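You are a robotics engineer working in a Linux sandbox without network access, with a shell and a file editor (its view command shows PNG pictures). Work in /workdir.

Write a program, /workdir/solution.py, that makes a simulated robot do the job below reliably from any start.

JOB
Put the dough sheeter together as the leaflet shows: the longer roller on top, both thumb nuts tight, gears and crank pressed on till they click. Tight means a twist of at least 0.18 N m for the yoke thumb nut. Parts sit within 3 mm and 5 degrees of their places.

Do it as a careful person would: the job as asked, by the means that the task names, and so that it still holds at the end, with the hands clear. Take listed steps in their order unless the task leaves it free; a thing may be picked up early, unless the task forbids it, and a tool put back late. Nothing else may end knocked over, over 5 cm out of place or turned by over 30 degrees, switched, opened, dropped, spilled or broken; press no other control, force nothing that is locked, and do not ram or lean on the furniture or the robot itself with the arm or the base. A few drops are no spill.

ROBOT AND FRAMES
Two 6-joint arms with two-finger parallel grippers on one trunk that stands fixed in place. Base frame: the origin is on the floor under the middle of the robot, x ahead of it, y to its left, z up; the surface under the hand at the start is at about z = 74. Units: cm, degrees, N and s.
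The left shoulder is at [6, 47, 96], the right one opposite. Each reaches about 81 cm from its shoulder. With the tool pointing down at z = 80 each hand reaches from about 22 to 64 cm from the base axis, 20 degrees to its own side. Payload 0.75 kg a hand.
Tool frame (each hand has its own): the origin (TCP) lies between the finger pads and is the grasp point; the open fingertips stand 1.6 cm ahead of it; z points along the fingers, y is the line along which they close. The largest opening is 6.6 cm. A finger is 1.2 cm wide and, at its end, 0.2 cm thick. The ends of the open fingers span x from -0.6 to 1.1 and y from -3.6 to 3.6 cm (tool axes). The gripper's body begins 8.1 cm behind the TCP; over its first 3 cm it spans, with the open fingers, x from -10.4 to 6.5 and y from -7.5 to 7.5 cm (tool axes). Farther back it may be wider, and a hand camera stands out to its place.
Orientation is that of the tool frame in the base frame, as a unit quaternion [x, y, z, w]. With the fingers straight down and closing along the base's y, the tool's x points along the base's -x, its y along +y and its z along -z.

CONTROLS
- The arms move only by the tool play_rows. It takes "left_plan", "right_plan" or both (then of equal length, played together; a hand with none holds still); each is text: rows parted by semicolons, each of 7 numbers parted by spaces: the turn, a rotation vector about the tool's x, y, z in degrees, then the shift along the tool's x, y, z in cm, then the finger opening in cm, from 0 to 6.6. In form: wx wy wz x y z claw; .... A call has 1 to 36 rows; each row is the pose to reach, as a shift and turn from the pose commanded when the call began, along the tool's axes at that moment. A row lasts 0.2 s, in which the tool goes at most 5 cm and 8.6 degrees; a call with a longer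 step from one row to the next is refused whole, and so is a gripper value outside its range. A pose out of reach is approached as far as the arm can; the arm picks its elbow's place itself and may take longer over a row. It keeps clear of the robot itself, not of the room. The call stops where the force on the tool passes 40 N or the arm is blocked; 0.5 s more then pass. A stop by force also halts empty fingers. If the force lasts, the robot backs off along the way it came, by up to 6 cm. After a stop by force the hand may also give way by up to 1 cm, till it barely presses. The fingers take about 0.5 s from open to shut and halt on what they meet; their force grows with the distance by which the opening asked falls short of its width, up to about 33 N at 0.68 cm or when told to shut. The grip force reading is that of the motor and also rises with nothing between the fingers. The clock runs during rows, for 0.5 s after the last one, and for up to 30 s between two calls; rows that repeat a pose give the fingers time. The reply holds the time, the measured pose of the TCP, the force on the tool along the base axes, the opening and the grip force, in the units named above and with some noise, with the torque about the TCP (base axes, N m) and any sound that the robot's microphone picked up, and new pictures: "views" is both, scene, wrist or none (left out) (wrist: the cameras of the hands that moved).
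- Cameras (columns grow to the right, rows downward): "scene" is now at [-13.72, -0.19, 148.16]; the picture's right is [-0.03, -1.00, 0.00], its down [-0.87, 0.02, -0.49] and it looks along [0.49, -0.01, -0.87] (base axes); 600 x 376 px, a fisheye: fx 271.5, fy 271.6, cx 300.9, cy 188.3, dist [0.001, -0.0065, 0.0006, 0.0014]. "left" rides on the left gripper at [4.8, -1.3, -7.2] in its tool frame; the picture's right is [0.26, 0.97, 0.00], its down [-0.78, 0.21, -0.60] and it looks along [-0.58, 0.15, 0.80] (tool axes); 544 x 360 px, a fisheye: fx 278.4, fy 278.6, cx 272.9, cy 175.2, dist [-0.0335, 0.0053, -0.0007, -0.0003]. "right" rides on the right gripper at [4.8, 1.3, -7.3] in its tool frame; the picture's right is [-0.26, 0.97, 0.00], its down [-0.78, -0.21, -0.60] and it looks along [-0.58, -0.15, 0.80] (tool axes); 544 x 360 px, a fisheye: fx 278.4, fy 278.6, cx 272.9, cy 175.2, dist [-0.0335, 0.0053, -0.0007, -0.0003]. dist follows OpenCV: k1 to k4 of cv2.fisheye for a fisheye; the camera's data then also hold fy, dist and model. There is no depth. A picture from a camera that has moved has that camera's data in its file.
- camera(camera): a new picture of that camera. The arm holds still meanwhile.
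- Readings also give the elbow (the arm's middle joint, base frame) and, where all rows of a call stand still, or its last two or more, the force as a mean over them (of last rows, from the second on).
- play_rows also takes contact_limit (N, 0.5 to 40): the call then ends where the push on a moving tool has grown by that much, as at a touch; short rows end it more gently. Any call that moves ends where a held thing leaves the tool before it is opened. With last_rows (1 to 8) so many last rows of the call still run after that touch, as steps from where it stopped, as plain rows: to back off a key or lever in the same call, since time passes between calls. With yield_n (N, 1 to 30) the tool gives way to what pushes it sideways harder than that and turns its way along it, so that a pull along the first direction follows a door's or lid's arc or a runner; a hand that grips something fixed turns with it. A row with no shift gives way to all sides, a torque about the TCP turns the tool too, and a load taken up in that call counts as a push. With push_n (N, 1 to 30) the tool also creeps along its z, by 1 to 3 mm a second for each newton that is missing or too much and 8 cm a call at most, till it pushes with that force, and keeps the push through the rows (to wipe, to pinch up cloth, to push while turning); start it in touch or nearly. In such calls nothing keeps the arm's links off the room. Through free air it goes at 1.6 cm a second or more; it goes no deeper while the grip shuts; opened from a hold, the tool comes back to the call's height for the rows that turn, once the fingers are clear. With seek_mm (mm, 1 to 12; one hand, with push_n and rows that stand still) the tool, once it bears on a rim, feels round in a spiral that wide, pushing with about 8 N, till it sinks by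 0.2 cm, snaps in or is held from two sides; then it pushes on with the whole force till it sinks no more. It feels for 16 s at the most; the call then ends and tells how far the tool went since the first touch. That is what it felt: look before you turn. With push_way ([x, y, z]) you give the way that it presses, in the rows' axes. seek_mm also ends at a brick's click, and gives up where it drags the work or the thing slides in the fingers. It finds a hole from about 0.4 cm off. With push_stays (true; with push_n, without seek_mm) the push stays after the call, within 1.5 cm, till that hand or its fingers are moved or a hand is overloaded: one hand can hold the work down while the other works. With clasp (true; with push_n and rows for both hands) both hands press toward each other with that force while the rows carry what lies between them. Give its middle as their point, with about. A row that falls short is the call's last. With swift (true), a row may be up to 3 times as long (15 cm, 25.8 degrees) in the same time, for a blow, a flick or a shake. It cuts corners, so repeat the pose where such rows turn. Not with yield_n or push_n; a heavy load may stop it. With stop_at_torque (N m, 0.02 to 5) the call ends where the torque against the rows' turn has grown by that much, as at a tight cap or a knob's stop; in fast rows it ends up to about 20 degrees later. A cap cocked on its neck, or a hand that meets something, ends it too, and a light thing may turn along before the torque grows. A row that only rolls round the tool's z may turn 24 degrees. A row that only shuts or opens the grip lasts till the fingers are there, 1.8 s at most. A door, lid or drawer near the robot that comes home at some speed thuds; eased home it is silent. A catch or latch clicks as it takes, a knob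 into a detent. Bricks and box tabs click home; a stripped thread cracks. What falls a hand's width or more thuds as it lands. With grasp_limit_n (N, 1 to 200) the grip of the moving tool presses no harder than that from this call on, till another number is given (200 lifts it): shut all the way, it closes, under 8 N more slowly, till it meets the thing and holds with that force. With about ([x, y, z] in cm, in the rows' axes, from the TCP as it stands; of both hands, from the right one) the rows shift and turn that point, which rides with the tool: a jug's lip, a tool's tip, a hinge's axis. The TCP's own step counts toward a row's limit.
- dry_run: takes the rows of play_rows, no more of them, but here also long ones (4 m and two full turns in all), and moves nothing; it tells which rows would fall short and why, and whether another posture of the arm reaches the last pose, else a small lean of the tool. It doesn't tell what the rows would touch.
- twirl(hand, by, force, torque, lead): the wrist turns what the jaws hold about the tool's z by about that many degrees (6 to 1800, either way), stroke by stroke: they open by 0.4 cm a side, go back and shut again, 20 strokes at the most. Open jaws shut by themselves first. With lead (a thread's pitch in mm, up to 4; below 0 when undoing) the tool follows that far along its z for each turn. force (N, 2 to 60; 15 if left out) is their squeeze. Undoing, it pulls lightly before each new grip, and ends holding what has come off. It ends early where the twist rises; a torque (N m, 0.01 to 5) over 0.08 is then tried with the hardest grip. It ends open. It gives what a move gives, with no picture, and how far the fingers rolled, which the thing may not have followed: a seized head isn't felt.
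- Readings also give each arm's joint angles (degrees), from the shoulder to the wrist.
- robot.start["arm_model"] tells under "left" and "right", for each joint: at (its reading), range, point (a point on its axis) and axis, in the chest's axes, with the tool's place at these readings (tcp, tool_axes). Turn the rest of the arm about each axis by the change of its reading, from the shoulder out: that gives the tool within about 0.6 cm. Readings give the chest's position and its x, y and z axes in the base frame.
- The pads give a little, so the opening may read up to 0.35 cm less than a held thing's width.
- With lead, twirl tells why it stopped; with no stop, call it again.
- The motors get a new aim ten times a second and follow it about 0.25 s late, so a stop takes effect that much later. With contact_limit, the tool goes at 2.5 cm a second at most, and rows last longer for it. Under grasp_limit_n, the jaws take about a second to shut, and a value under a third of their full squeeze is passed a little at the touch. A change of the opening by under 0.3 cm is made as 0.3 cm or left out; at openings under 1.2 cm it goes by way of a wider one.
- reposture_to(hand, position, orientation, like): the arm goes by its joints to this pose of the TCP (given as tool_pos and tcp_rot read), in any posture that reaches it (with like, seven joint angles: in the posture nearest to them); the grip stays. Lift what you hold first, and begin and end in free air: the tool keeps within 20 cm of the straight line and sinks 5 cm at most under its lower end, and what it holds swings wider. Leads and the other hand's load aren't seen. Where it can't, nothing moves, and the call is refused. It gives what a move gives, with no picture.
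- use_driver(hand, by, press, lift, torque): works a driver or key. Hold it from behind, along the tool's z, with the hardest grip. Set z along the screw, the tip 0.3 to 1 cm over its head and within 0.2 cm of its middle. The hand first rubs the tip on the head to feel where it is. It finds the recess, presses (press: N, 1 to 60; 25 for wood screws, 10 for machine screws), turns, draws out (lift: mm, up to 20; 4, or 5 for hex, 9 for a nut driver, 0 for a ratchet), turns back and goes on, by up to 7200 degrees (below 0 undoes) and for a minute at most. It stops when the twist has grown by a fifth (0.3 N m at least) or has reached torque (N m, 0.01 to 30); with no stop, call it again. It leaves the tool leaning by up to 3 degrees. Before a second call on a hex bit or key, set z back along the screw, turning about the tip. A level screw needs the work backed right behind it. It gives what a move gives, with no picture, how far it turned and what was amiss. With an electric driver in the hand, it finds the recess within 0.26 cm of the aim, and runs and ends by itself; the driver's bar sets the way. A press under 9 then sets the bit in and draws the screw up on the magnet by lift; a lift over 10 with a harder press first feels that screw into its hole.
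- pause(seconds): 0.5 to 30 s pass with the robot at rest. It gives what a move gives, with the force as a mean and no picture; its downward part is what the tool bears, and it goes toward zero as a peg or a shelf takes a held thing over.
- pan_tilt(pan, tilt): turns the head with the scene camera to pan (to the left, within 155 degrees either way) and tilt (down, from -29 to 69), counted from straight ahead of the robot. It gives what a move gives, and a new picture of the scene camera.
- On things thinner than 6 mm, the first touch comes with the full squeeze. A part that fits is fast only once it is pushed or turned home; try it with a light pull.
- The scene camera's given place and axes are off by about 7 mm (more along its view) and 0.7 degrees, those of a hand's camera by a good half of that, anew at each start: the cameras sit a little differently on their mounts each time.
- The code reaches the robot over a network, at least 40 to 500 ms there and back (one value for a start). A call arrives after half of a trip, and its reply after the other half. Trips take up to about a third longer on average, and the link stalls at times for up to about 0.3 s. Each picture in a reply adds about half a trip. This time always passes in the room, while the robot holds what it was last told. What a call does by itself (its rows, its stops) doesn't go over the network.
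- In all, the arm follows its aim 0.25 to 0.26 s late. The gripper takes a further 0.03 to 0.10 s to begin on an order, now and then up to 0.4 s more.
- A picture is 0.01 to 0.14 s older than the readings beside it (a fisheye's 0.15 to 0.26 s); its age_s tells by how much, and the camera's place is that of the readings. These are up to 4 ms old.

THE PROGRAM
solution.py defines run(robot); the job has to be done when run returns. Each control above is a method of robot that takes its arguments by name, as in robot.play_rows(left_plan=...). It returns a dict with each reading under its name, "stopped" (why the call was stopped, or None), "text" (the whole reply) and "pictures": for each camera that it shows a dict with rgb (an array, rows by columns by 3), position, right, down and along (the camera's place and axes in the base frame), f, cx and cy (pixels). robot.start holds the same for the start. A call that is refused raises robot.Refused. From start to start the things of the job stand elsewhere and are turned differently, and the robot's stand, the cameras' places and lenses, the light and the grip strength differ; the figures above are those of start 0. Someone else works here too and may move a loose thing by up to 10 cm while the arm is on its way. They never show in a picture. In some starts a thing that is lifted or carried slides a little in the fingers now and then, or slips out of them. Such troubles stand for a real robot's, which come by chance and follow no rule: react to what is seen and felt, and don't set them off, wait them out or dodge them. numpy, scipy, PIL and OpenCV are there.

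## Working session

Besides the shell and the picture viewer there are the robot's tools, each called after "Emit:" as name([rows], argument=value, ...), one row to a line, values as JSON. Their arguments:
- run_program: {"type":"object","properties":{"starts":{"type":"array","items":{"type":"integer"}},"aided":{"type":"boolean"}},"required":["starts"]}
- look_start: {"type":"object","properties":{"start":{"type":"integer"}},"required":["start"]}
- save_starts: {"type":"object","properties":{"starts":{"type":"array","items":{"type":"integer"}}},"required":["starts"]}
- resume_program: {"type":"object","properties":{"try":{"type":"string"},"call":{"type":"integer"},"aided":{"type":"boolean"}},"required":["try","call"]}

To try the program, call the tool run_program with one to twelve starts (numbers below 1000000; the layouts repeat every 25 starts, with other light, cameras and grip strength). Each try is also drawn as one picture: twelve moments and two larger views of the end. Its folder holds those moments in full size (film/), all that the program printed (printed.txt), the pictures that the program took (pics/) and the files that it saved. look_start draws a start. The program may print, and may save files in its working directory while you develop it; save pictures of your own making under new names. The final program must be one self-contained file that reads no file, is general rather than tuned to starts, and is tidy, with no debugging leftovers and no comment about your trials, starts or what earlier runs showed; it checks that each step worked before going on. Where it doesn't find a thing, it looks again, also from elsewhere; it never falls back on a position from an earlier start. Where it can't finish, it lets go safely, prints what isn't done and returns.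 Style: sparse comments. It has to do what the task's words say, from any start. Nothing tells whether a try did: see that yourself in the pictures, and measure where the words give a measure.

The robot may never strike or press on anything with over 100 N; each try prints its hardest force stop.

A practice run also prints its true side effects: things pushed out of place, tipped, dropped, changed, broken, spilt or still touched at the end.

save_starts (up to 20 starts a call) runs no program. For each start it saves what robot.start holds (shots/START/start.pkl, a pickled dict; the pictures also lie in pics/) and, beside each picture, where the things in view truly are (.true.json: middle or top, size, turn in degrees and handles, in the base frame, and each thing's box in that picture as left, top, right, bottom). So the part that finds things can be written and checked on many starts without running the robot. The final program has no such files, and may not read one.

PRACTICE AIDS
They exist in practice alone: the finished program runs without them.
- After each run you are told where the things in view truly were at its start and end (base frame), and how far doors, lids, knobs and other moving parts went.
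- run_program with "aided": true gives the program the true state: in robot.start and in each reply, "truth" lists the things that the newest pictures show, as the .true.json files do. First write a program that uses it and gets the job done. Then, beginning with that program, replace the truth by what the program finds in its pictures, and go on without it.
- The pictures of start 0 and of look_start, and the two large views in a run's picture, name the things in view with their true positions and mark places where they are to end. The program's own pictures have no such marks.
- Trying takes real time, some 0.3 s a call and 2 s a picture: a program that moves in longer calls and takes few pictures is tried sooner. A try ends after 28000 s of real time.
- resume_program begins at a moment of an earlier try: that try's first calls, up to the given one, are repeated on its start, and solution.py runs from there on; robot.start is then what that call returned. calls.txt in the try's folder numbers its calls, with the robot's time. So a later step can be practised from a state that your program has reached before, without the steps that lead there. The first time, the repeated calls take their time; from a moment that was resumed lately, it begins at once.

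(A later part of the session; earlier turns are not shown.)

```bash
cd /workdir; cat src/72_plan.py; cat src/73_push.py
```

```text
# ---------------------------------------------------------------- choosing arm and grip

HOVER = 5.5
RELAY_COST = 12


def posture_cost(arm, q, load=0.0):
    room = slack(q - arm.offsets)
    strains = (10 - room) / 5, (60 - q[..., 2]) / 15, (shoulder_torque(q, load) - LIFT_LIMIT + 0.5) / 0.45
    return np.where(room > 1.2, (np.maximum(0, strains) ** 2).sum(0), np.inf)


@dataclass(eq=False)
class Site:
    """Poses of a part that serve alike, each with a cost; at a seat also with the shift that takes the part clear."""
    poses: np.ndarray
    costs: np.ndarray
    seat: Seat = None
    outs: np.ndarray = None

    def exits(self, tools, i):
        """Tool poses from which to come and to which to go, the best first."""
        if self.seat:
            return [shift(self.outs[i]) @ tools]
        back = -tools[..., :3, 2]
        return [shift(far * unit(back + up * Z)) @ tools for far, up in ((HOVER, 0.3), (HOVER, 0), (HOVER, 3), (2.5, 0))]


def table_site(kind, pose, cost=0.0):
    return Site(pose @ kind.turns, np.full(len(kind.turns), cost))


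def seat_site(seat, frame, turns=None):
    turns = next(t for t in (turns, seat.turns, seat.kind.turns) if t is not None)
    shorts = np.repeat(seat.shorts, len(turns))
    outs = -(seat.depth + 3 - shorts)[:, None] * (frame[:3, :3] @ seat.way)
    return Site(frame @ products(seat.short_by(seat.shorts), turns), 1.5 * shorts, seat, outs)


@dataclass
class Stance:
    """How an arm stands at a site: the part's pose, the tool's, and the tool's when it is clear."""
    cost: float = np.inf
    arm: Arm = None
    site: Site = None
    grip: Grips = None
    pose: np.ndarray = None
    tool: np.ndarray = None
    clear: np.ndarray = None


class Planner:
    """Chooses how to take one part to its seat: straight, or by laying it down and gripping it anew."""

    def __init__(self, place, part, filled=()):
        self.place, self.part, self.kind = place, part, part.kind
        bulk = place.bulk(but=[part]) + [b.at(place.frame @ seat.pose) for seat in filled for b in seat.kind.bulk]
        self.obstacles, self.standing = Obstacles(bulk), Obstacles(bulk[1:])
        balls = hand_body(3.0).balls.reshape(-1, 4)
        self.hull = balls[ConvexHull(balls[:, :3]).vertices]

    def clears_table(self, tools):
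        return (tools[..., 2, :3] @ self.hull[:, :3].T - self.hull[:, 3]).min(-1) + tools[..., 2, 3] > TABLE

    def reach_costs(self, arm, site, grips):
        """For each pose of the site and each grip, by the joints and the table alone."""
        tools = site.poses[:, None] @ grips
        costs = np.full(tools.shape[:2], np.inf)
        above = self.clears_table(tools)
        tools, i = tools[above], np.nonzero(above)[0]
        q, there = arm.chain.joints(tools), arm.chain.joints(site.exits(tools, i)[-1])
        shunned = sum(7 * np.exp(-(norm(tools[:, :3, :3] - T[:3, :3], axis=(1, 2)) / 0.5) ** 2) * (norm((tools - T)[:, :3, 3], axis=1) < 4)
                      for T in self.place.mishaps)
        strain = posture_cost(arm, np.array([q, there]), self.kind.weight * (1.25 if site.seat else 1)).max(0)
        costs[above] = np.where(np.abs(there - q).max(-1) < 50, site.costs[i] + shunned + strain, np.inf)
        return costs

    def stance(self, arm, site, grip):
        """The best pose of the site that leaves room for the hand."""
        costs = self.reach_costs(arm, site, grip.tools[None])[:, 0]
        body = hand_body(round(grip.widths + (0.5 if site.seat else SPARE), 1))
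        order = [i for i in np.argsort(costs) if np.isfinite(costs[i])]
        tools = site.poses @ grip.tools
        best = Stance()
        for i in itertools.compress(order, self.obstacles.hand_gap(body, tools[order], 0.2) > 0.1):
            for k, clear in enumerate(site.exits(tools[i], i)):
                if costs[i] + k >= best.cost:
                    break
                way = glide(tools[i], clear, 1.0)
                q = arm.chain.joints(way)
                if slack(q - arm.offsets).min() < 1 or self.obstacles.gap(arm.chain, body, q, 0.2).min() < 0.1:
                    continue
                cost = costs[i] + k
                if not site.seat:
                    if self.kind.solid.hand_gap(body, inverse(site.poses[i]) @ glide(tools[i], clear, 0.3)[:12], 0.1).min() < 0.03:
                        cost += 10 if self.part in self.place.held.values() else np.inf
                    swept = self.standing.nearest(carry(way[1:] @ inverse(grip.tools), self.kind.outline[::5]))
                    cost += 6 * (1 - self.standing.hand_gap(body, way, 1.0).min()) ** 2 + 15 * (swept.min() < 0)
                if cost < best.cost:
                    best = Stance(cost, arm, site, grip, site.poses[i], tools[i], clear)
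        return best

    def random_tools(self, count):
        """Tool poses, in the part's axes, that have the fingertips somewhere in it."""
        rng = self.place.rng
        points = carry(self.part.pose, self.kind.outline[rng.integers(len(self.kind.outline), size=(count, 2))].mean(1))
        points[:, 2] = rng.uniform(TABLE + 0.2, np.maximum(points[:, 2], TABLE + 0.6))
        return (inverse(self.part.pose) @ shift(points) @ spin(Z, rng.uniform(0, 360, count)) @ spin(X, 180 + rng.normal(0, 12, count))
                @ spin(Y, rng.uniform(-70, 60, count)) @ shift(-TIP))

    def makeshift_grips(self, count):
        """Random grips, for a part that lies awkwardly."""
        pose = self.part.pose
        site, found = Site(pose[None], np.zeros(1)), NO_GRIPS
        for some in np.array_split(self.random_tools(count), count // 4000):
            for arm in self.place.arms:
                grips = self.kind.makeshift_grips(some[np.isfinite(self.reach_costs(arm, site, some)[0])][:400])
                grips = grips[grips.gaps(self.obstacles, pose, SPARE, 0.2) > 0.1]
                found += grips[grips.gaps(self.kind.solid, EYE, SPARE, 0.1) > 0.05]
            if len(found) > 300:
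                break
        return found[np.argsort(found.costs)[:120]]

    def relay_sites(self, count, drop=0.0, rests=None):
        """Free places on the table or so high over it, mostly where both arms reach; dearer where a missing part may lie."""
        place, rng, kind, n = self.place, self.place.rng, self.kind, 60 * count
        spots = np.c_[rng.uniform([23, -45], [60, 45], (n, 2)), np.full(n, TABLE + drop)]
        far = np.max([norm(spots - arm.chain.base[:3, 3], axis=1) for arm in place.arms], 0)
        spots = spots[rng.random(n) < np.where(far < 66, 1, 0.08)]
        rests = np.array(rests or kind.rests[:1] * 2 + kind.rests)
        poses = shift(spots) @ spin(Z, rng.uniform(0, 360, len(spots))) @ rests[rng.integers(len(rests), size=len(spots))]
        points = kind.outline[::len(kind.outline) // 30]
        inner, unsure = place.inland(2), fatten(place.suspicion() > 0.1, 1) & (not place.complete())
        free = (T for T in poses if self.standing.nearest(carry(T, points)).min() > 3 and place.cell_values(inner, carry(T, points)).all())
        return [table_site(kind, T, 8 * place.cell_values(unsure, carry(T, points)).mean()) for T in itertools.islice(free, count)]

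    def search(self, sites, grips, holder=None):
        """The cheapest chain of grips from the first site to the last: its cost and its first two stances.

        With a holder, the part is in that arm's hand, by the last of the grips.
        """
        arms = self.place.arms
        holds = list(itertools.product(arms, range(len(grips))))
        costs = np.array([np.concatenate([self.reach_costs(arm, site, grips.tools).min(0) for arm in arms]) for site in sites])
        fees = np.array([RELAY_COST + 0.03 * norm((site.poses[0] - sites[-1].poses[0])[:3, 3]) for site in sites[:-1]] + [0])
        if sites[-1].seat:
            costs[-1, np.tile(grips.costs, len(arms)) >= MAKESHIFT] = np.inf
        stances = {}
        if holder:
            hold = holds.index((holder, len(grips) - 1))
            costs[:, np.arange(len(holds)) % len(grips) == len(grips) - 1] += np.where(np.array(arms) == holder, 0, np.inf)
            costs[0] = np.where(np.arange(len(holds)) == hold, 0, np.inf)
            stances[0, hold] = None
        for _ in range(1500):
            ahead = np.r_[np.full(len(sites) - 1, np.inf), 0]
            for _ in range(4):
                onward = (costs + (ahead + fees)[:, None])[1:]
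                totals = costs + np.tile(grips.costs, len(arms)) + onward.min(0)
                ahead[:-1] = totals[:-1].min(1)
            if not np.isfinite(ahead[0]):
                break
            chain, at = [], 0
            while at != len(sites) - 1 and len(chain) < 8:
                hold = totals[at].argmin()
                chain += [(at, hold), (1 + onward[:, hold].argmin(), hold)]
                at = chain[-1][0]
            unchecked = [link for link in chain[:1] + chain[:0:-1] if link not in stances]
            if not unchecked:
                return ahead[0], stances[chain[0]], stances[chain[1]]
            for at, hold in unchecked:
                arm, k = holds[hold]
                stances[at, hold] = self.stance(arm, sites[at], grips[k])
                costs[at, hold] = stances[at, hold].cost
                if stances[at, hold].pose is None:
                    break
        return np.inf, None, None

    def fetch(self, seat):
        """The cost of bringing the part from the table to the seat, and how to take it up."""
        start, goal, grips = table_site(self.kind, self.part.pose), seat_site(seat, self.place.frame), self.kind.grips
        plans = [self.search([start, goal], grips)]
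        for relays, samples, good in ((60, 12000, RELAY_COST), (120, 120000, 1e3)):
            if min(plan[0] for plan in plans) > good:
                grips = self.kind.grips + self.makeshift_grips(samples)
                plans.append(self.search([start, *self.relay_sites(relays), goal], grips))
        if min(plan[0] for plan in plans) > 1e3 and not self.kind.upright(self.part.pose):
            plans.append(self.search([start, table_site(self.kind, self.part.pose, RELAY_COST)], grips))
        return min(plans, key=lambda plan: plan[0])

    def onward(self, arm, seat):
        """Where to take the part that an arm holds: to its seat, or to a place on the table."""
        firm = self.part.steady and self.kind.holds_firmly(inverse(self.part.grasp))
        held = self.part.grip(arm.width, 0 if firm else MAKESHIFT)
        goal = seat_site(seat, self.place.frame)
        stance = self.stance(arm, goal, held) if firm else Stance()
        for relays, drop in ((80, 0), (80, 0.25), (240, 0.25)):
            if stance.cost > 2 * RELAY_COST:
                found = self.search([goal, *self.relay_sites(relays, drop), goal], self.kind.grips + held[None], arm)
                if found[2]:
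                    return found[2]
        return stance if stance.arm else self.aside(arm)

    def aside(self, arm):
        """Where to lay down the part that an arm holds: upright, if need be by letting it topple, or else in any way."""
        kind, held = self.kind, self.part.grip(arm.width)
        ways = [(0, kind.rests[:1]), (0.25, kind.rests[:1]), *((0.5, kind.tilted(angle)) for angle in (30, 45, 55))]
        for drop, rests in ways + [(drop, kind.rests) for drop in (0, 0.6, 1.5)]:
            stances = [self.stance(arm, site, held) for site in self.relay_sites(100, drop, rests)]
            if any(stance.arm for stance in stances):
                return min(stances, key=lambda stance: stance.cost)
        raise Setback(f'there is no place to lay the {kind.name} down')


# ---------------------------------------------------------------- pushing a part to where it can be gripped

@dataclass
class Push:
    """Tool poses above and behind a part, at the end of the push and off it; and where the part should come to lie."""
    gain: float = 0
    arm: Arm = None
    opening: float = 0
    stops: list = None
    pose: np.ndarray = None


class Pusher(Planner):
    """Chooses a push that takes a part out of the frame's shadow and nearer to an arm."""

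    def __init__(self, place, part):
        super().__init__(place, part)
        self.itself = Obstacles([b.at(part.pose) for b in self.kind.bulk])
        self.outline = carry(part.pose, self.kind.outline)
        self.gyration = norm((self.outline - part.centre)[:, :2], axis=1).mean()

    def remoteness(self, poses):
        """How far the part would lie from the better arm, and more for what stands in that hand's way."""
        spots, choices = carry(poses, self.kind.shape.centre) * (X + Y) + TABLE * Z, []
        for arm in self.place.arms:
            back = (arm.chain.base[:3, 3] - spots) * (X + Y)
            room = [self.standing.nearest(spots + high * Z + far * unit(back)) for far, high in ((0, 9), (9, 9), (16, 12))]
            choices.append(np.interp(norm(back, axis=-1), [55, 74, 94], [0, 19, 59]) + [2, 1, 1] @ np.maximum(0, 8 - np.array(room)))
        return np.min(choices, 0)

    def outcomes(self, balls, radii, moves):
        """Where the part comes to lie when sets of balls move along the table, and what that gains."""
        poses, sound, solid = np.tile(self.part.pose, (len(moves), 1, 1)), np.ones(len(moves), bool), self.kind.solid
        for step, share in enumerate(np.linspace(0, 1, 81)):
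            points = carry(inverse(poses), balls + share * moves[:, None])
            depths = radii - solid.nearest(points)
            point, depth = points[np.arange(len(moves)), depths.argmax(1)][:, None], np.maximum(depths.max(1), 0)
            ways = np.einsum('nij,nj->ni', poses[:, :3, :3], solid.nearest(point - 0.05 * np.eye(3)) - solid.nearest(point + 0.05 * np.eye(3)))
            sound &= (depth == 0) | (np.abs(ways[:, 2]) < 0.07)
            ways, centres = unit(ways * (X + Y) + 1e-9), carry(poses, self.kind.shape.centre)
            levers = np.cross(carry(poses, point)[:, 0] - centres, ways)[:, 2] / self.gyration
            steps = depth / (1 + levers ** 2)
            poses = shift(centres + steps[:, None] * ways) @ spin(Z, np.degrees(steps * levers / self.gyration)) @ shift(-centres) @ poses
            if step % 20 == 19:
                sound &= self.standing.nearest(carry(poses, self.kind.outline[::20])).min(1) > 0.2
        sound &= self.place.cell_values(self.place.inland(3), carry(poses, self.kind.shape.centre))
        return poses, np.where(sound, self.remoteness(self.part.pose) - self.remoteness(poses), -1)

    def room(self, arm, body, tools, moves, least):
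        """How freely the arm stands at both ends of pushes; only where that may pass least is it worked out fully."""
        q = arm.chain.joints(np.array([tools, shift(moves) @ tools]))
        room = np.minimum(0.5, (slack(q - arm.offsets).min(0) - 1) / 4)
        for end in (0, 1, None):
            i = room > least
            if i.any():
                gaps = self.itself.hand_gap(body, tools[i], 0.6) - 0.1 if end is None else self.obstacles.gap(arm.chain, body, q[end, i], 0.5)
                room[i] = np.minimum(room[i], gaps)
        return room

    def breed(self, arm, body, tip, spots, moves, rounds=40):
        """Leans the hand to fit pushes from these spots, and draws each out toward its full move as far as there is room."""
        rng, n = self.place.rng, len(spots)
        turns = spin(Z, rng.uniform(0, 360, n)) @ spin(Y, rng.uniform(95, 170, n)) @ spin(Z, rng.uniform(0, 360, n))
        room, lengths = np.full(n, -3.0), np.full(n, 1.5)
        for spread in np.geomspace(35, 4, rounds * (n > 0)):
            rivals = rng.integers(n, size=(n, 6))
            fittest = rivals[np.arange(n), (np.minimum(room, 0.2) + lengths / 10)[rivals].argmax(1)]
            changes = np.c_[np.zeros((n, 3)), rng.normal(0, spread, (n, 3)) * rng.choice([0.3, 1], (n, 1))]
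            tried = twist(changes) @ turns[np.where(rng.random(n) < 0.5, np.arange(n), fittest)]
            longer = np.minimum(norm(moves, axis=1), lengths + (room > 0.2) * rng.exponential(1.5, n))
            least = np.where(longer > lengths, 0.2, room)
            found = self.room(arm, body, shift(spots) @ tried @ shift(-tip), longer[:, None] * unit(moves), least)
            better = found > least
            turns[better], room[better], lengths[better] = tried[better], found[better], longer[better]
        return (shift(spots) @ turns @ shift(-tip))[room > 0.15], (lengths[:, None] * unit(moves))[room > 0.15]

    def candidates(self, arm, body, tip):
        """Free ways for a point of the tool to come down beside the part and push it, the most promising first."""
        rng, n = self.place.rng, 3000
        ways = carry(spin(Z, rng.uniform(0, 360, n)), X)
        spots = self.outline[rng.integers(len(self.outline), size=n)] - rng.uniform(0.5, 2.5, (n, 1)) * ways
        spots[:, 2] = TABLE + rng.uniform(0.4, max(0.6 * np.ptp(self.outline[:, 2]), 0.7), n)
        moves = rng.uniform(3, 12, (n, 1)) * ways
        useful = (self.itself.nearest(spots) > 0.5) & (self.outcomes(spots[:, None], 0.5, moves)[1] > 0.5)
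        tools, moves = self.breed(arm, body, tip, spots[useful][:300], moves[useful][:300])
        gains = self.outcomes(carry(tools, tip)[:, None], 0.5, moves)[1] if len(tools) else np.zeros(0)
        for T, move in ((tools[i], moves[i]) for i in np.argsort(-gains)):
            for up in (1, 4, 0):
                out = shift(3 * unit(up * Z - T[:3, 2]))
                stops = [out @ T, T, shift(move) @ T, out @ shift(move - 0.5 * unit(move)) @ T]
                legs = [glide(a, b, 0.8) for a, b in zip(stops, stops[1:])]
                q = arm.chain.joints(np.concatenate(legs))
                if (slack(q - arm.offsets).min() > 1 and self.itself.hand_gap(body, legs[0], 0.3).min() > 0.2
                        and self.obstacles.gap(arm.chain, body, q, 0.2).min() > 0.1):
                    yield stops
                    break

    def best(self, arm, body, tip, opening):
        """The push that gains most, also when it runs a little to either side."""
        best = Push()
        for stops in itertools.islice(self.candidates(arm, body, tip), 60):
            move, balls = (stops[2] - stops[1])[:3, 3], body.balls.reshape(-1, 4)
            balls = balls[carry(stops[1], balls[:, :3])[:, 2] < self.outline[:, 2].max() + 0.5]
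            asides = np.outer([0, -0.35, 0.35], np.cross(Z, unit(move)))
            poses, gains = self.outcomes(carry(stops[1], balls[:, :3]) + asides[:, None], balls[:, 3], np.tile(move, (3, 1)))
            if gains.mean() > best.gain:
                best = Push(gains.mean(), arm, opening, stops, poses[0])
        return best

    def by_finger(self):
        fingers = [(0.0, TIP)] + [(OPEN, TIP + side * OPEN / 2 * Y) for side in SIDES]
        return max((self.best(arm, hand_body(opening), tip, opening) for arm in self.place.arms for opening, tip in fingers),
                   key=lambda push: push.gain)

    def by_rake(self, arm, kind, grasp, width):
        outline = carry(grasp, kind.outline)
        return self.best(arm, Body(width, outline), outline[norm(outline - TIP, axis=1).argsort()[-20:]].mean(0), 0.0)
```

```bash
cd /workdir; cat src/70_cell.py; cat src/71_survey.py
```

```text
# ---------------------------------------------------------------- the workplace

class Workplace:
    """The two arms, and what is known of the table they work at."""

    def __init__(self, robot):
        self.robot = robot
        self.arms = [Arm(robot, 'left', -1), Arm(robot, 'right', 1)]
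        self.rng = np.random.default_rng(0)
        self.frame_shape = frame_shape()
        self.kinds = make_kinds()
        self.seats = make_seats(self.kinds)
        self.calibration = None
        self.leaflet = None
        self.flanks = np.array([-61.0, 61.0])
        self.parts = []
        self.held = {}
        self.mishaps = []

    @property
    def frame(self):
        return self.calibration.frame

    def other(self, arm):
        return self.arms[1 - self.arms.index(arm)]

    def furniture(self):
        """What never moves: the table, walls that may stand beside it, the robot's own stand, the frame and the leaflet."""
        bulk = [crate((-50, 150), (-150, 150), (0, TABLE)), crate((-30, 17.5), (-65, 65), (77, 83.4))]
        bulk += [crate((-50, 150), (y, 3 * y), (0, 200)) for y in self.flanks]
        bulk += [rod(9, carry(a.nominal.base, -13 * Z), carry(a.nominal.base, 4 * Z)) for a in self.arms]
        if self.calibration is None:
            return bulk + [crate((20, 150), (-150, 150), (0, TABLE + 18))]
        return bulk + [b.at(self.frame) for b in frame_bulk()] + [b.at(self.leaflet) for b in leaflet_bulk()]

    def standing(self, but=()):
        return [part for part in self.parts if part not in but and part not in self.held.values()]

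    def bulk(self, but=(), table=True):
        return self.furniture()[not table:] + [b.at(part.pose) for part in self.standing(but) for b in part.kind.bulk]

    def obstacles(self, but=(), table=True):
        return Obstacles(self.bulk(but, table))

    def traffic(self, arm, floor=TABLE + CLUTTER):
        """What a travelling arm keeps away from: also the other arm, and whatever may lie on the table."""
        return Obstacles(self.bulk() + [crate((18, 150), (-150, 150), (0, floor))] + arm_bulk(self.other(arm)))

    def scenery(self, but=()):
        return [(self.frame_shape, self.frame)] + [(part.kind.shape, part.pose) for part in self.standing(but)]

    def body(self, arm):
        part = self.held.get(arm)
        return Body(arm.width, carry(part.grasp, part.kind.outline)) if part else hand_body(round(arm.opening, 1))

    def drop_risk(self, points):
        """How bad it is to carry a part there: worst across the frame, and bad close by it or behind it."""
        x, y, _ = np.moveaxis(carry(inverse(self.frame), points), -1, 0)
        return 0.7 * ((np.abs(x - 2) < 8) & (np.abs(y) < BARREL)) + 0.2 * ((np.abs(x - 5) < 13) & (np.abs(y) < 11))

    def move(self, arm, goal, margin=2.0, rest=0):
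        """Takes the arm through free air to a posture."""
        if arm.lost:
            arm.resume()
        body = self.body(arm)
        lowest = carry(arm.chain.tool([arm.q, goal]), body.balls[..., :3].reshape(-1, 3))[..., 2].min()
        obstacles = self.traffic(arm, min(TABLE + CLUTTER, lowest - 1))
        toll = self.drop_risk if arm in self.held else None
        path, gaps = find_route(arm.chain, body, arm.load, obstacles, arm.q, goal, margin, self.rng, toll)
        way = arm.follow(path, np.clip(1.2 * gaps, 1.2, 4.2), rest)
        arm.learn(goal, way)

    def park(self, arm):
        if np.abs(arm.q - PARKED)[:5].max() > 8:
            self.move(arm, np.r_[PARKED[:5], np.clip(arm.q[5], -100, 100)])

    def go(self, arm, goal, opening, margin=2.0):
        """Brings an empty hand to rest at a posture, with the other arm out of the way."""
        self.park(self.other(arm))
        arm.opening = opening
        self.move(arm, goal, margin, rest=2)

    def viewpoints(self, arm, targets, distances, lowest=40, margin=2.5):
        """Random free postures whose camera looks at the targets from at least that many degrees above."""
        n = len(targets)
        camera = (shift(targets) @ spin(Z, self.rng.uniform(0, 360, n)) @ spin(Y, 180 - self.rng.uniform(0, 90 - lowest, n))
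                  @ spin(Z, self.rng.uniform(0, 360, n)) @ shift(-self.rng.uniform(*distances, (n, 1)) * Z))
        q = arm.chain.joints(camera @ spin(X, -8) @ inverse(arm.mount))
        q = q[(slack(q) > 8) & (np.abs(q[:, 3]) < 100)][:300]
        return q[self.traffic(arm).gap(arm.chain, hand_body(OPEN), q, margin) >= margin] if len(q) else q

    def calibrate(self, arm):
        """Looks at the frame from many postures. Returns the pictures, with their readings."""
        taken = []
        for count in (7, 4, 4):
            targets = carry(self.frame, 8 * Z) + self.rng.normal(0, 1.5, (4000, 3))
            postures = self.viewpoints(arm, targets, (21, 30), lowest=25, margin=4.5)
            new = []
            for q in self.calibration.most_telling(arm, postures, count):
                self.move(arm, q, margin=4.5, rest=2)
                new.append((arm.read, arm.look()))
            taken += new
            self.calibration.see_fingers(arm, [view for _, view in taken])
            for read, view in new:
                self.calibration.see_frame(arm, read, arm.reposed(read, view), self.frame_shape, wide=True)
                view.cache.clear()
            self.calibration.solve()
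            if arm in self.calibration.mounts and self.calibration.agreeing(arm) >= 6:
                return taken
        raise Setback(f'the {arm.hand} arm could not be calibrated')


# ---------------------------------------------------------------- looking over the table

CELL = 1.5
CELLS = lattice(np.arange(19.5, 105, CELL), np.arange(-90, 90.1, CELL), [TABLE]).reshape(-1, 121, 3)
HIDDEN_ROWS = 5


def best_place(view, image, places, on, off):
    """The one of many poses whose points on lie on high values of the image and whose points off on low ones."""
    scores = np.concatenate([view.lookup(image, view.pixels(carry(T, on))).mean(1)
                             - view.lookup(image, view.pixels(carry(T, off))).mean(1)
                             for T in np.array_split(places, len(places) // 2000 + 1)])
    return places[scores.argmax()] if scores.max() > 0.3 else None


def table_places(xs, ys):
    return products(shift(lattice(xs, ys, [TABLE])), spin(Z, np.arange(-30, 31, 4)))


def find_frame(view, shares, shape):
    on = np.vstack([lattice([-5.5, -4.7], np.linspace(-8, 8, 7), [1.2]), lattice([-5, -2, 1], [-9.3, 9.3], [1.2]),
                    lattice([-STUD, STUD], [-CHEEK, CHEEK], [3, 6, 9, 12, 14])])
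    off = np.vstack([lattice([-7.5], np.linspace(-9, 9, 7), [0]), lattice([-5, -2, 1], [-11.5, 11.5], [0]),
                     lattice([5, 8], [-4, 0, 4], [9.7])])
    T = best_place(view, shares['green'], table_places(np.arange(26, 70), np.arange(-30, 31)), on, off)
    return None if T is None else fit_edges([view], shape, T, [1, 1, 0, 0, 0, 5], reaches=(3, 2)).pose


def find_leaflet(view, shares):
    def border(grow):
        ys, zs = np.linspace(-21 - grow, 21 + grow, 12), np.linspace(-grow, 29.7 + grow, 9)
        return carry(BOARD, np.vstack([lattice([0], ys, zs[[0, -1]]), lattice([0], ys[[0, -1]], zs)]))

    T = best_place(view, cv2.GaussianBlur(shares['white'], (0, 0), 1.2), table_places(np.arange(45, 105), np.arange(-45, 46)),
                   np.vstack([border(-0.9), border(-3)]), border(1.8))
    return None if T is None else fit_edges([view], leaflet_shape(), T, [1, 1, 0, 0, 0, 5], T, reaches=(3, 2)).pose


class Survey(Workplace):
    """Keeps the list of parts true. For each cell of the table, doubt tells how much a look at it is worth."""

    def __init__(self, robot):
        super().__init__(robot)
        self.top = self.doubt = None
        self.times_shown, self.times_plain = np.zeros((2, len(CELLS)))
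        self.patience, self.done, self.raked = 6, [], []

    def head_view(self, pan=0, tilt=50):
        return View(self.robot.pan_tilt(pan=pan, tilt=tilt)['pictures']['scene'])

    def get_bearings(self, view):
        """Finds frame, leaflet and table top with the head's camera. Tells whether it has."""
        middle = (CELLS[..., 0] > 26) & (CELLS[..., 0] < 62) & (np.abs(CELLS[..., 1]) < 45)
        shares = colour_shares(view.rgb, paint(view.size, [view.pixels(CELLS[middle])]) > 0)
        frame, self.leaflet = find_frame(view, shares, self.frame_shape), find_leaflet(view, shares)
        if frame is None or self.leaflet is None:
            return False
        self.calibration = Calibration(self.arms, frame)
        plain = cv2.erode((view.lookup(shares['table'], view.pixels(CELLS)) > 0.5).astype(np.uint8), np.ones((3, 3)))
        labels = cv2.connectedComponents(plain)[1]
        cells = np.argwhere((np.bincount(labels[middle], minlength=labels.max() + 1) > 25)[labels] & (labels > 0))[:, ::-1]
        under_plate = cells[cells[:, 1] < HIDDEN_ROWS] * [1, 0]
        self.top = fatten(paint(plain.shape[::-1], [np.vstack([cells, under_plate])]), 1)
        self.doubt = self.top.astype(float)
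        ys = CELLS[0, self.top.sum(0) > 20, 1]
        self.flanks = np.array([ys.min(initial=-58) - 3, ys.max(initial=58) + 3])
        return True

    def set_up(self):
        """Finds the frame, calibrates both arms on it, and finds the parts."""
        for arm in self.arms:
            self.park(arm)
        if not any(self.get_bearings(self.head_view(*way)) for way in ((0, 50), (20, 45), (-20, 45), (0, 60))):
            raise Setback('the frame and the leaflet were not found')
        taken = []
        for arm in self.arms:
            taken += [(arm, *shot) for shot in self.calibrate(arm)]
            self.park(arm)
        views = [arm.reposed(read, view) for arm, read, view in taken]
        self.leaflet = fit_edges(views, leaflet_shape(), self.leaflet, [1.5, 1.5, 0, 0, 0, 3], self.leaflet,
                                 self.scenery(), (12, 8, 5, 3)).pose
        keep(self, 'cal')  # dbg
        for (arm, *_), view in zip(taken, views):
            self.observe(view, arm)
        self.look_for(self.kinds.values(), 20)

    def cell_values(self, grid, points):
        i = np.round((points[:, :2] - CELLS[0, 0, :2]) / CELL).astype(int)
        within = np.clip(i, 0, np.array(grid.shape) - 1)
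        return grid[tuple(within.T)] * (i == within).all(1)

    def loose(self, kind=None):
        return [part for part in self.standing() if not part.seat and kind in (None, part.kind)]

    def missing(self, kind):
        return max(1, sum(seat.kind is kind for seat in self.seats)) - sum(part.kind is kind and part.certain for part in self.parts)

    def complete(self):
        return not any(self.missing(kind) > 0 for kind in self.kinds.values())

    def suspicion(self):
        """The doubt, but for the cells that known things stand on."""
        return self.doubt * (self.obstacles(table=False).nearest(CELLS + 0.3 * Z) > 0.6)

    def blinds(self, arm):
        """What hides the table from an arm's camera, or from the head's."""
        fixed = [b.at(part.pose) for part in self.parts if part.seat for b in part.kind.bulk]
        return Obstacles(self.furniture()[1:] + fixed + [b for other in self.arms if other is not arm for b in arm_bulk(other)])

    def glance(self, view, arm=None):
        """Reads a picture of the table, and clears the cells that it shows bare."""
        pixels = lattice(np.arange(1.5, view.size[0], 4), np.arange(1.5, view.size[1], 4))
        points = view.on_level(pixels, TABLE)
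        free = view.inside(pixels) & self.cell_values(self.top, points)
        view.screens += [(part.kind.shape, holder.tool @ part.grasp) for holder, part in self.held.items()]
        free[free] = ~self.blinds(arm).hides(view.eye, points[free], 0.2 if arm else 1.2) & ~view.hidden(points[free], grow=0.1)
        if free.sum() < 100:
            return None
        free = np.kron(free.reshape(-1, view.size[1] // 4).T, np.ones((4, 4), bool))
        glance = Glance(view, ~fatten(~free, 1), self.scenery(self.loose()))
        plain = cv2.blur(glance.shares['table'], (3, 3)) > 0.6
        shown = glance.shown(CELLS) & (norm(CELLS - view.eye, axis=2) < (60 if arm else 200))
        marks = fatten(~plain & glance.top, 3)
        odd = shown & np.any([view.lookup(marks, view.pixels(CELLS + height * Z)) for height in (0, 3.5)], 0)
        self.doubt[shown & ~odd] = 0
        self.doubt[odd & (norm(CELLS - view.eye, axis=2) < 35)] *= 0.5
        self.trim_top(shown, view.lookup(plain, view.pixels(CELLS)))
        return glance

    def trim_top(self, shown, plain):
        """Strikes the nearest rows of cells, which the head's camera cannot see, if they prove to lie off the table."""
        self.times_shown += shown.sum(1)
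        self.times_plain += (shown & plain).sum(1)
        off = np.flatnonzero((self.times_shown - 5 * self.times_plain)[:HIDDEN_ROWS] > 40)
        self.top[off], self.doubt[off] = 0, 0

    def inland(self, cells):
        """What lies so many cells within the rim of the table as it has been seen."""
        return ~fatten(~self.top | (self.times_plain < 10)[:, None], cells)

    def forget(self, part):
        """Strikes a part that is not where it was, and casts doubt on the table round there."""
        self.parts.remove(part)
        self.doubt = np.maximum(self.doubt, self.top * (0.15 + np.exp(-norm((CELLS - part.centre)[..., :2], axis=2) ** 2 / 250)))

    def enter(self, found):
        """Adds a part, in the place of a less clearly seen one that was taken for it or is one too many."""
        rivals = [part for part in self.loose() if part.kind.colour == found.kind.colour and norm(part.centre - found.centre) < 2.5]
        if not rivals and self.missing(found.kind) < 1:
            rivals = sorted(self.loose(found.kind), key=lambda part: part.clarity)[:1]
            if not rivals:
                return
        if all(rival.clarity < found.clarity for rival in rivals):
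            self.parts = [part for part in self.parts if part not in rivals] + [found]

    def lookalikes(self, kind):
        return [other for other in self.kinds.values() if other is kind or other.colour == kind.colour != 'wood']

    def review(self, glance, part, decisive):
        """Finds a known part anew. A decisive picture overrules what was known. Returns the part as now known."""
        found = glance.find(glance.view.pixels(carry(part.pose, np.vstack(part.kind.painted).mean(0))), self.lookalikes(part.kind), part)
        spy(glance, part.kind.colour, glance.view.pixels(part.centre), found)  # dbg
        if found and (decisive or found.clarity > part.clarity or not part.certain):
            self.parts.remove(part)
            self.enter(found)
            return found
        if decisive:
            return self.forget(part)
        return part

    def observe(self, view, arm, target=None):
        """Checks the loose parts against a hand's picture, and looks for parts in what they leave unexplained.

        Returns the target as the picture has it, if it is there.
        """
        log_view(self, view, arm, target, 'table')  # dbg
        glance = self.glance(view, arm)
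        if glance is None:
            return None
        sure = []
        for part in sorted(self.loose(), key=lambda part: norm(part.centre - view.eye) + 9 * (part.kind.name == 'roller rest')):
            clarity, agreement = glance.clarity(part), glance.agreement(part)[0]
            decisive = part is target or (clarity > 9 and agreement < 0.1 and angle_between(view.eye - part.centre, Z) < 55)
            if part not in self.parts:
                continue
            if clarity > 4 and agreement < -0.15:
                part = self.forget(part)
            elif decisive or 0.5 * clarity > part.clarity or (clarity > 4 and not part.certain):
                part = self.review(glance, part, decisive)
            if part:
                glance.account_for(part)
                sure += [part] * bool(clarity > 2)
        for name in ('lower roller', 'roller rest', 'crank', 'bottom bearing', 'middle bearing', 'top bearing', 'yoke', 'red gear'):
            kinds = self.lookalikes(self.kinds[name])
            for pixel in itertools.islice(glance.blobs(kinds[0].colour), 5):
                if any(self.missing(kind) > 0 or set(self.loose(kind)) - set(sure) for kind in kinds):
                    found = glance.find(pixel, kinds)
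                    spy(glance, kinds[0].colour, pixel, found)  # dbg
                    if found:
                        self.enter(found)
                        glance.account_for(found)
                        sure.append(found)
        for roller in glance.undecided + [part for part in self.loose() if part.kind.colour == 'steel']:
            line = Obstacles([rod(CELL, -13 * Z, 13 * Z).at(roller.pose)])
            self.doubt[line.nearest(CELLS + 2.5 * Z) < 0] = 0 if roller.certain and roller in self.parts else 3
        view.cache.clear()
        return next((part for part in sure if target and part in self.parts and target.matches(part)), None)

    def best_viewpoint(self):
        """The arm and posture whose camera would see most of the doubtful cells."""
        weights = self.suspicion().ravel() + 1e-4 * self.top.ravel()
        cells = CELLS.reshape(-1, 3)[self.rng.choice(len(weights), 3000, p=weights / weights.sum())] + Z
        targets = cells + self.rng.normal(0, 1, (3000, 3)) * np.linspace(0, 15, 3000)[:, None] * (X + Y)
        blinds, fingers, choices = Obstacles(self.bulk(table=False)), fingers_shape(OPEN), []
        for arm in [arm for arm in self.arms if arm not in self.held]:
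            for q in self.viewpoints(arm, targets, (17, 32), lowest=42)[:120]:
                tool = arm.chain.tool(q)
                view = arm.lens.copy(tool @ arm.mount, None)
                view.screens = [(fingers, tool)]
                away = norm(cells[:200] - view.eye, axis=1)
                near = view.inside(view.pixels(cells[:200]), 25) & (away < 42)
                seen = ~(blinds.hides(view.eye, cells[:200][near], 0.5) | view.hidden(cells[:200][near], grow=0.3))
                steep = (view.eye[2] - TABLE) / away[near]
                choices.append(((seen * steep * np.minimum(1, 26 / away[near])).sum() / (12 + travel(arm.q, q)), arm, q))
        return max(choices, key=lambda choice: choice[0], default=(0, None, None))[1:]

    def look_for(self, kinds, looks):
        """Looks round until all parts of these kinds are found. Tells whether they are."""
        for k in range(looks):
            if not any(self.missing(kind) > 0 for kind in kinds):
                return True
            if k % 5 == 0:
                self.glance(self.head_view())
            arm, q = self.best_viewpoint()
            if arm:
                self.go(arm, q, OPEN, margin=2.5)
                self.observe(arm.look(), arm)
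            self.doubt *= np.where(self.doubt > 0.5, 0.85 if arm else 0.1, 1)
        return not any(self.missing(kind) > 0 for kind in kinds)
```

```bash
cd /workdir/dev; cat pv.py; cat pw.py; cat ../runs/059_start172/printed.txt; wc -l ../runs/059_start172/calls.txt; ls ../runs/059_start172; python pv.py 059_start172 21.2,-10.9,75.5
```

```text
# pv.py RUN x,y,z [half] : crops of all pictures that show a point
from devtools import *
import glob,json
run,P=sys.argv[1],np.array(eval(sys.argv[2]),float);half=int(sys.argv[3]) if len(sys.argv)>3 else 70;ims=[]
for f in sorted(glob.glob(f'../runs/{run}/pics/*.json')):
    if 'true' in f: continue
    j=json.load(open(f));j['rgb']=cv2.imread(f[:-5]+'.png')
    j.setdefault('f',j.get('fx'));v=View(j);px=v.pixels(P)
    if v.inside(px,10):
        M=np.float32([[1,0,half-px[0]],[0,1,half-px[1]]]);im=cv2.resize(cv2.warpAffine(j['rgb'],M,(2*half,2*half)),(210,210),interpolation=cv2.INTER_CUBIC)
        cv2.putText(im,f.split('/')[-1][:-5]+' %.0f'%norm(P-v.eye),(3,14),0,.45,(0,0,255));ims.append(im)
print(len(ims));cv2.imwrite('../tmp/a.png',tile(ims[:35],7))
# pw.py RUN n,n,n [cols] : whole pictures by number
from devtools import *
import glob
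ims=[]
for n in eval('['+sys.argv[2]+']'):
    f=glob.glob(f'../runs/{sys.argv[1]}/pics/{n:03d}_*.png')[0];im=cv2.resize(cv2.imread(f),(544,360));cv2.putText(im,f.split('/')[-1],(3,16),0,.55,(0,0,255));ims.append(im)
cv2.imwrite('../tmp/a.png',tile(ims,int(sys.argv[3]) if len(sys.argv)>3 else 3))
Stopped, since no red gear was found. Not done: red gear, crank.
920 ../runs/059_start172/calls.txt
calls.txt
film
film.png
pics
printed.txt
solution.py
83
```

```bash
cd /workdir; cat src/60_kinds.py
```

```text
# ---------------------------------------------------------------- the parts

SPARE = 0.7
THREAD, PITCH = 0.6, 0.1
MAKESHIFT = 14
TILTS = np.arange(-60, 61, 7.5)
LEANING = (TILTS / 30) ** 2


def grip_poses(point, closing, toward, tilts, slant=0.5):
    """Tool poses with the fingertips at a point, tilted about the line that they close along."""
    upright = rigid(np.column_stack([np.cross(closing, toward), closing, toward]), point)
    back = shift(-slant * np.abs(np.sin(np.radians(tilts)))[:, None] * toward)
    return back @ upright @ spin(Y, tilts) @ shift(-TIP)


def turns_about(axis, step):
    return spin(axis, np.arange(0, 360, step))


def products(a, b):
    return (a[:, None] @ b[None]).reshape(-1, 4, 4)


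def flips(height):
    return np.array([EYE, shift(height * Z) @ spin(X, 180)])


@dataclass
class Grips:
    """Tool poses in a part's axes, with the part's width between the fingers and a cost for each."""
    tools: np.ndarray
    widths: np.ndarray
    costs: np.ndarray

    def __post_init__(self):
        self.widths, self.costs = (np.broadcast_to(a, self.tools.shape[:-2]) for a in (self.widths, self.costs))

    def __getitem__(self, i):
        return Grips(self.tools[i], self.widths[i], self.costs[i])

    def __add__(self, other):
        return Grips(*map(np.concatenate, zip(vars(self).values(), vars(other).values())))

    def __len__(self):
        return len(self.tools)

    def gaps(self, obstacles, pose, spare, enough):
        gaps = np.zeros(len(self))
        for width in np.unique(self.widths):
            same = self.widths == width
            gaps[same] = obstacles.hand_gap(hand_body(round(width + spare, 1)), pose @ self.tools[same], enough)
        return gaps


NO_GRIPS = Grips(np.zeros((0, 4, 4)), 0, 0)


class Kind:
    """What parts of one kind have in common.

    turns are the moves that leave a part the same to the fingers, rests the ways it can lie on the table.
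    """

    def __init__(self, name, colour, shape, bulk, turns, rests, grips=(), weight=0.03, painted=None):
        self.name, self.colour, self.shape, self.bulk, self.turns, self.weight = name, colour, shape, bulk, turns, weight
        self.painted = painted or shape.solids
        self.solid = Obstacles(bulk)
        self.outline = shape.points[::max(1, len(shape.points) // 400)]
        self.rests = [self.grounded(T) for T in rests]
        grips = sum(grips, NO_GRIPS)
        self.grips = grips[grips.gaps(self.solid, EYE, 0.5, 0.1) > 0.05]

    def lowest(self, pose):
        return carry(pose, np.vstack(self.shape.solids))[:, 2].min()

    def grounded(self, pose):
        return shift(-np.r_[carry(pose, self.shape.centre)[:2], self.lowest(pose)]) @ pose

    def tilted(self, angle):
        """Ways to stand aslant on the table from which it falls upright, and not far."""
        poses = [self.grounded(T) for T in spin(X, angle) @ turns_about(Z, 15) @ self.rests[0]]
        return [T for T in poses if (carry(T, self.shape.centre) - carry(self.rests[0], self.shape.centre))[2] < 1.5]

    def alike(self, a, b):
        d = untwist(inverse(a) @ b @ self.turns)
        return ((norm(d[:, :3], axis=1) < 1) & (norm(d[:, 3:], axis=1) < 21)).any()

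    def upright(self, pose):
        return (pose @ self.turns)[:, 2, :3].dot(self.rests[0][2, :3]).max() > 0.95

    def holds_firmly(self, tool):
        """Whether a tool pose is much like one of the grips that serve at the seat."""
        proper = products(self.turns, self.grips.tools[self.grips.costs < MAKESHIFT])
        return ((norm(carry(proper, TIP) - carry(tool, TIP), axis=1) < 0.8) & (np.abs(proper[:, :3, 1] @ tool[:3, 1]) > 0.95)).any()

    def extents(self, grasps, splay=0.0):
        """How far a part so held reaches toward each of the two pads."""
        x, y, z = np.moveaxis(carry(grasps, self.outline) - TIP, -1, 0)
        pinched = (z < 0.1) & (np.abs(x) < 0.7 - 0.35 * z)
        return np.column_stack([np.where(pinched, side * y + splay * z, -9).max(1) for side in (1, -1)])

    def squeezed(self, grasp, width):
        """What becomes of a slanted grasp when the pads turn the part till they are so far apart."""
        turns = lattice([0], [0], [0], np.arange(-39, 40, 3), [0], np.arange(-39, 40, 3))
        grasps = shift(TIP) @ twist(turns) @ shift(-TIP) @ grasp
        extents = self.extents(grasps)
        k = (np.abs(extents.sum(1) - width - 0.1) + norm(turns, axis=1) / 200).argmin()
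        return shift(np.diff(extents[k]) / 2 * Y) @ grasps[k]

    def makeshift_grips(self, tools):
        """Those of any tool poses that would hold the part, centred on it, and dearer the less square they are."""
        line = np.arange(-3.2, 3.21, 0.08)
        points = carry(tools, TIP - 0.2 * Z + line[:, None] * Y)
        inside = self.solid.nearest(points) < 0
        ends = np.c_[inside.argmax(1), len(line) - 1 - inside[:, ::-1].argmax(1)]
        touches = np.take_along_axis(points, ends[..., None], 1)
        normals = unit(np.stack([self.solid.nearest(touches + 0.2 * a) - self.solid.nearest(touches - 0.2 * a)
                                 for a in np.eye(3)], -1))
        slant = angle_between(normals * [[-1], [1]], tools[:, None, :3, 1]).max(1)
        tools = tools @ shift(line[ends].mean(1)[:, None] * Y)
        widths = 2 * self.extents(inverse(tools), 0.1).max(1)
        lever = norm(touches.mean(1) - self.shape.centre, axis=1) * self.weight / 0.03
        grips = Grips(tools, np.ceil(4 * widths) / 4, MAKESHIFT + slant / 2.5 + lever)
        return grips[inside.any(1) & (slant < 35) & (lever < 15) & (widths > 0.3) & (widths < OPEN - SPARE - 0.25)]


HALF_TURNS = turns_about(Z, 180)


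def bearing_kind(name, colour, height, top, bottom, level):
    grips = [Grips(grip_poses(level * Z, X, -Z, TILTS), 2.3, LEANING)]
    grips += [Grips(grip_poses(height / 2 * Z, closing, -Z, np.arange(45, 316, 15), 0) @ shift(height / 5 * Z), width, 5)
              for closing, width in ((X, 2.3), (Y, 3.6))]
    bulk = [crate((-1.15, 1.15), (-1.2, 1.2), (0, height))] + [crate((s * 0.87, s * 1.15), (-1.8, 1.8), (0, height)) for s in SIDES]
    same = top == bottom
    return Kind(name, colour, bearing_shape(height, top, bottom), bulk,
                products(HALF_TURNS, flips(height)) if same else HALF_TURNS,
                [EYE, spin(Y, 90), spin(X, 90)] + [spin(X, 180)] * (not same), grips)


def roller_kind(name, end):
    grips = [Grips(grip_poses([-deep, 0, along], s * Y, -X, TILTS[2:-2], 0), 3.6, LEANING[2:-2] + along ** 2 + 6 * (0.6 - deep))
             for s in SIDES for along in (-1.5, 0, 1.5) for deep in (0.3, 0.6)]
    bulk = [rod(1.8, -BARREL * Z, BARREL * Z), rod(0.6, -JOURNAL * Z, end * Z)]
    return Kind(name, 'steel', roller_shape(end), bulk, turns_about(Z, 7.5), [spin(X, 90)], grips, weight=0.3)


def yoke_kind():
    grips = [Grips(grip_poses([0, y, 0.22], X, -Z, TILTS), 1.8, LEANING + abs(y)) for y in (0, -1.5, 1.5)]
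    grips += [Grips(grip_poses(0.5 * (Z - X), s * Z, -X, TILTS[::2]), 1.0, 4) for s in SIDES]
    return Kind('yoke', 'green', yoke_shape(), [crate((-0.9, 0.9), (-4, 4), (0, 1))], products(HALF_TURNS, flips(1)),
                [EYE, spin(Y, 90)], grips)


def nut_kind():
    """It looks alike both ways up, but takes the thread only from below."""
    from_above = grip_poses(0.25 * Z, X, -Z, TILTS, 0.4)
    grips = [Grips(flip @ from_above, 2.5, LEANING) for flip in flips(1.2)]
    grips += [Grips(grip_poses(0.6 * Z - 0.4 * X, Z, -X, TILTS[8:9]), 1.2, MAKESHIFT)]
    return Kind('thumb nut', 'brass', nut_shape(), [rod(1.26, (0, 0, 0), 1.2 * Z)], turns_about(Z, 15), [EYE, spin(X, 90)], grips)


def gear_kind(name, colour):
    grips = [Grips(grip_poses(1.2 * Z, X, -Z, TILTS), 2.06, LEANING / 2),
             Grips(grip_poses(1.7 * Z, X, -Z, np.array([-100, -90, -75, 75, 90, 100]), 0) @ shift(0.4 * Z), 2.06, 4),
             Grips(grip_poses(0.45 * Z, X, -Z, np.arange(-180, 180, 15), 0) @ shift(0.25 * Z), 4.3, MAKESHIFT)]
    return Kind(name, colour, gear_shape(), [rod(2.17, (0, 0, 0), 0.95 * Z), rod(1.03, 0.95 * Z, 2.2 * Z)],
                turns_about(Z, 12), [EYE, spin(X, 180), spin(X, 132), spin(X, 90)], grips)


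def crank_kind():
    steep = np.arange(0, 91, 7.5)
    grips = [Grips(grip_poses([0, -0.35 * t, level], s * X, -Z, -s * t * steep), 2.1, 8 * (level - 0.65) + (steep / 60) ** 2)
             for s in SIDES for t in SIDES for level in (0.65, 0.85)]
    grips += [Grips(grip_poses([3, 0.55 * t, 0.25], s * Z, t * Y, TILTS), 0.5, MAKESHIFT + LEANING) for s in SIDES for t in SIDES]
    grips += [Grips(grip_poses([6, 0, level], s * X, -Z, np.arange(-135, 136, 15), 0) @ shift(0.45 * Z), 1.88, MAKESHIFT + level / 4)
              for s in SIDES for level in (2, 3.5)]
    bulk = [rod(1.06, (0, 0, 0), 1.4 * Z), crate((0, 6.9), (-0.75, 0.75), (0, 0.5)), rod(0.95, (6, 0, 0.5), (6, 0, 6))]
    shape = crank_shape()
    return Kind('crank', 'wood', shape, bulk, EYE[None], [spin(X, 90) @ spin(Z, -1), spin(X, -90) @ spin(Z, 1), EYE],
                grips, weight=0.07, painted=shape.solids[2:])


def make_kinds():
    rest = rest_shape()
    kinds = [bearing_kind('bottom bearing', 'brass', 1.4, 1, 0, 0.25), bearing_kind('middle bearing', 'white', 3.7, 1, 1, 2.15),
             bearing_kind('top bearing', 'black', 3.4, 0, 1, 2.15), roller_kind('lower roller', 10.75),
             roller_kind('upper roller', 12.25), yoke_kind(), nut_kind(), gear_kind('white gear', 'white'),
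             gear_kind('red gear', 'red'), crank_kind(),
             Kind('roller rest', 'wood', rest, [crate(*np.c_[s.min(0), s.max(0)]) for s in rest.solids], HALF_TURNS, [EYE])]
    return {kind.name: kind for kind in kinds}


@dataclass(eq=False)
class Part:
    kind: Kind
    pose: np.ndarray
    grasp: np.ndarray = None
    seat: 'Seat' = None
    home: np.ndarray = None  # its pose once it is down in that seat
    clicked: bool = False
    steady: bool = True  # the pictures show plainly how it sits in the fingers
    certain: bool = True  # a roller is, once two pictures agree on its shaft
    clarity: float = 0

    @property
    def centre(self):
        return carry(self.pose, self.kind.shape.centre)

    def grip(self, width, cost=0):
        return Grips(inverse(self.grasp), width, cost)

    def matches(self, other):
        return other.kind is self.kind and self.kind.alike(self.pose, other.pose)


@dataclass(eq=False)
class Catch:
    """A rim on which a part may snag, so far short of its seat.

    The part passes it leaning by a twist, and feels for the way by swaying; both are in the frame's axes.
    Pressed so far beyond the rim, it has passed once it has sunk by sink.
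    """
    distance: float
    sways: np.ndarray
    lean: np.ndarray = 0
    press: float = 0.65
    sink: float = 0.3


@dataclass(eq=False)
class Seat:
    """Where a part belongs, in the frame's axes.

    It goes in along way, is guided for the last depth cm and is let go at one of the shorts, or on its thread.
    """
    name: str
    kind: Kind
    pose: np.ndarray
    way: np.ndarray
    depth: float
    catches: list
    shorts: tuple = (0,)
    turns: np.ndarray = None
    thread: float = 0

    @property
    def snaps(self):
        return bool(self.way[1])

    def short_by(self, distance):
        return shift(-np.asarray(distance, float)[..., None] * self.way) @ self.pose


def make_seats(kinds):
    """In the leaflet's order."""
    x, y, z, roll, pitch, yaw = np.eye(6)

    def pair(name, place, level, top, last=None, press=0.65, **more):
        return [Seat(f'{word} {name}', kinds[name], shift([place, s * CHEEK, level]) @ spin(Z, 90), -Z, top - level,
                     [Catch(top - level, np.array([x, y, 6 * yaw]), press=press)] + ([last(s)] if last else []), **more)
                for word, s in (('left', 1), ('right', -1))]

    def barrel_end(side):
        return Catch(1.7, np.array([0.5 * x, y, 6 * roll]), side * (0.25 * y + 1.5 * roll))

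    def pin(_side):
        return Catch(1.0, np.array([x, 0.5 * y + np.degrees(0.5 / STUD) * yaw, 0 * x]))

    def roller(name, level):
        """The barrel dips one end between the bearings' flanges, and is then drawn toward that end."""
        return [Seat(name, kinds[name], shift(level * Z) @ spin(X, 90), -Z, POST_TOP + 1.8 - level,
                     [Catch(distance, np.array([0.5 * x, y, 3 * yaw]), aside * y + 3 * roll, sink=sink)
                      for distance, aside, sink in ((2.05, 0.45, 0.3), (1.4, -0.4, 0.45))])]

    def on_shaft(name, place, level, depth, *catches, **more):
        return [Seat(name, kinds[name], shift([0, place, level]) @ spin(X, 90), Y, depth,
                     [Catch(depth, np.array([x, z, 6 * pitch]), press=0.82, sink=0.5), *catches], **more)]

    teeth = Catch(0.95, np.array([45 * pitch, 0.5 * z, 0.5 * x]))
    drops = tuple(np.arange(0, 3.6, 0.35))
    return (pair('bottom bearing', 0, SLOT_FLOOR, POST_TOP, shorts=drops) + roller('lower roller', LOWER_AXIS)
            + pair('middle bearing', 0, LOWER_AXIS, POST_TOP, barrel_end) + roller('upper roller', UPPER_AXIS)
            + pair('top bearing', 0, UPPER_AXIS, POST_TOP, barrel_end)
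            + pair('yoke', 0, POST_TOP, STUD_TOP, pin) + pair('thumb nut', -STUD, POST_TOP + 1, STUD_TOP, press=0.75, thread=THREAD)
            + on_shaft('white gear', -JOURNAL, LOWER_AXIS, 2.0) + on_shaft('red gear', -JOURNAL, UPPER_AXIS, 3.5, teeth)
            + on_shaft('crank', -JOURNAL - 2.2, UPPER_AXIS, 1.3, turns=HALF_TURNS))
```

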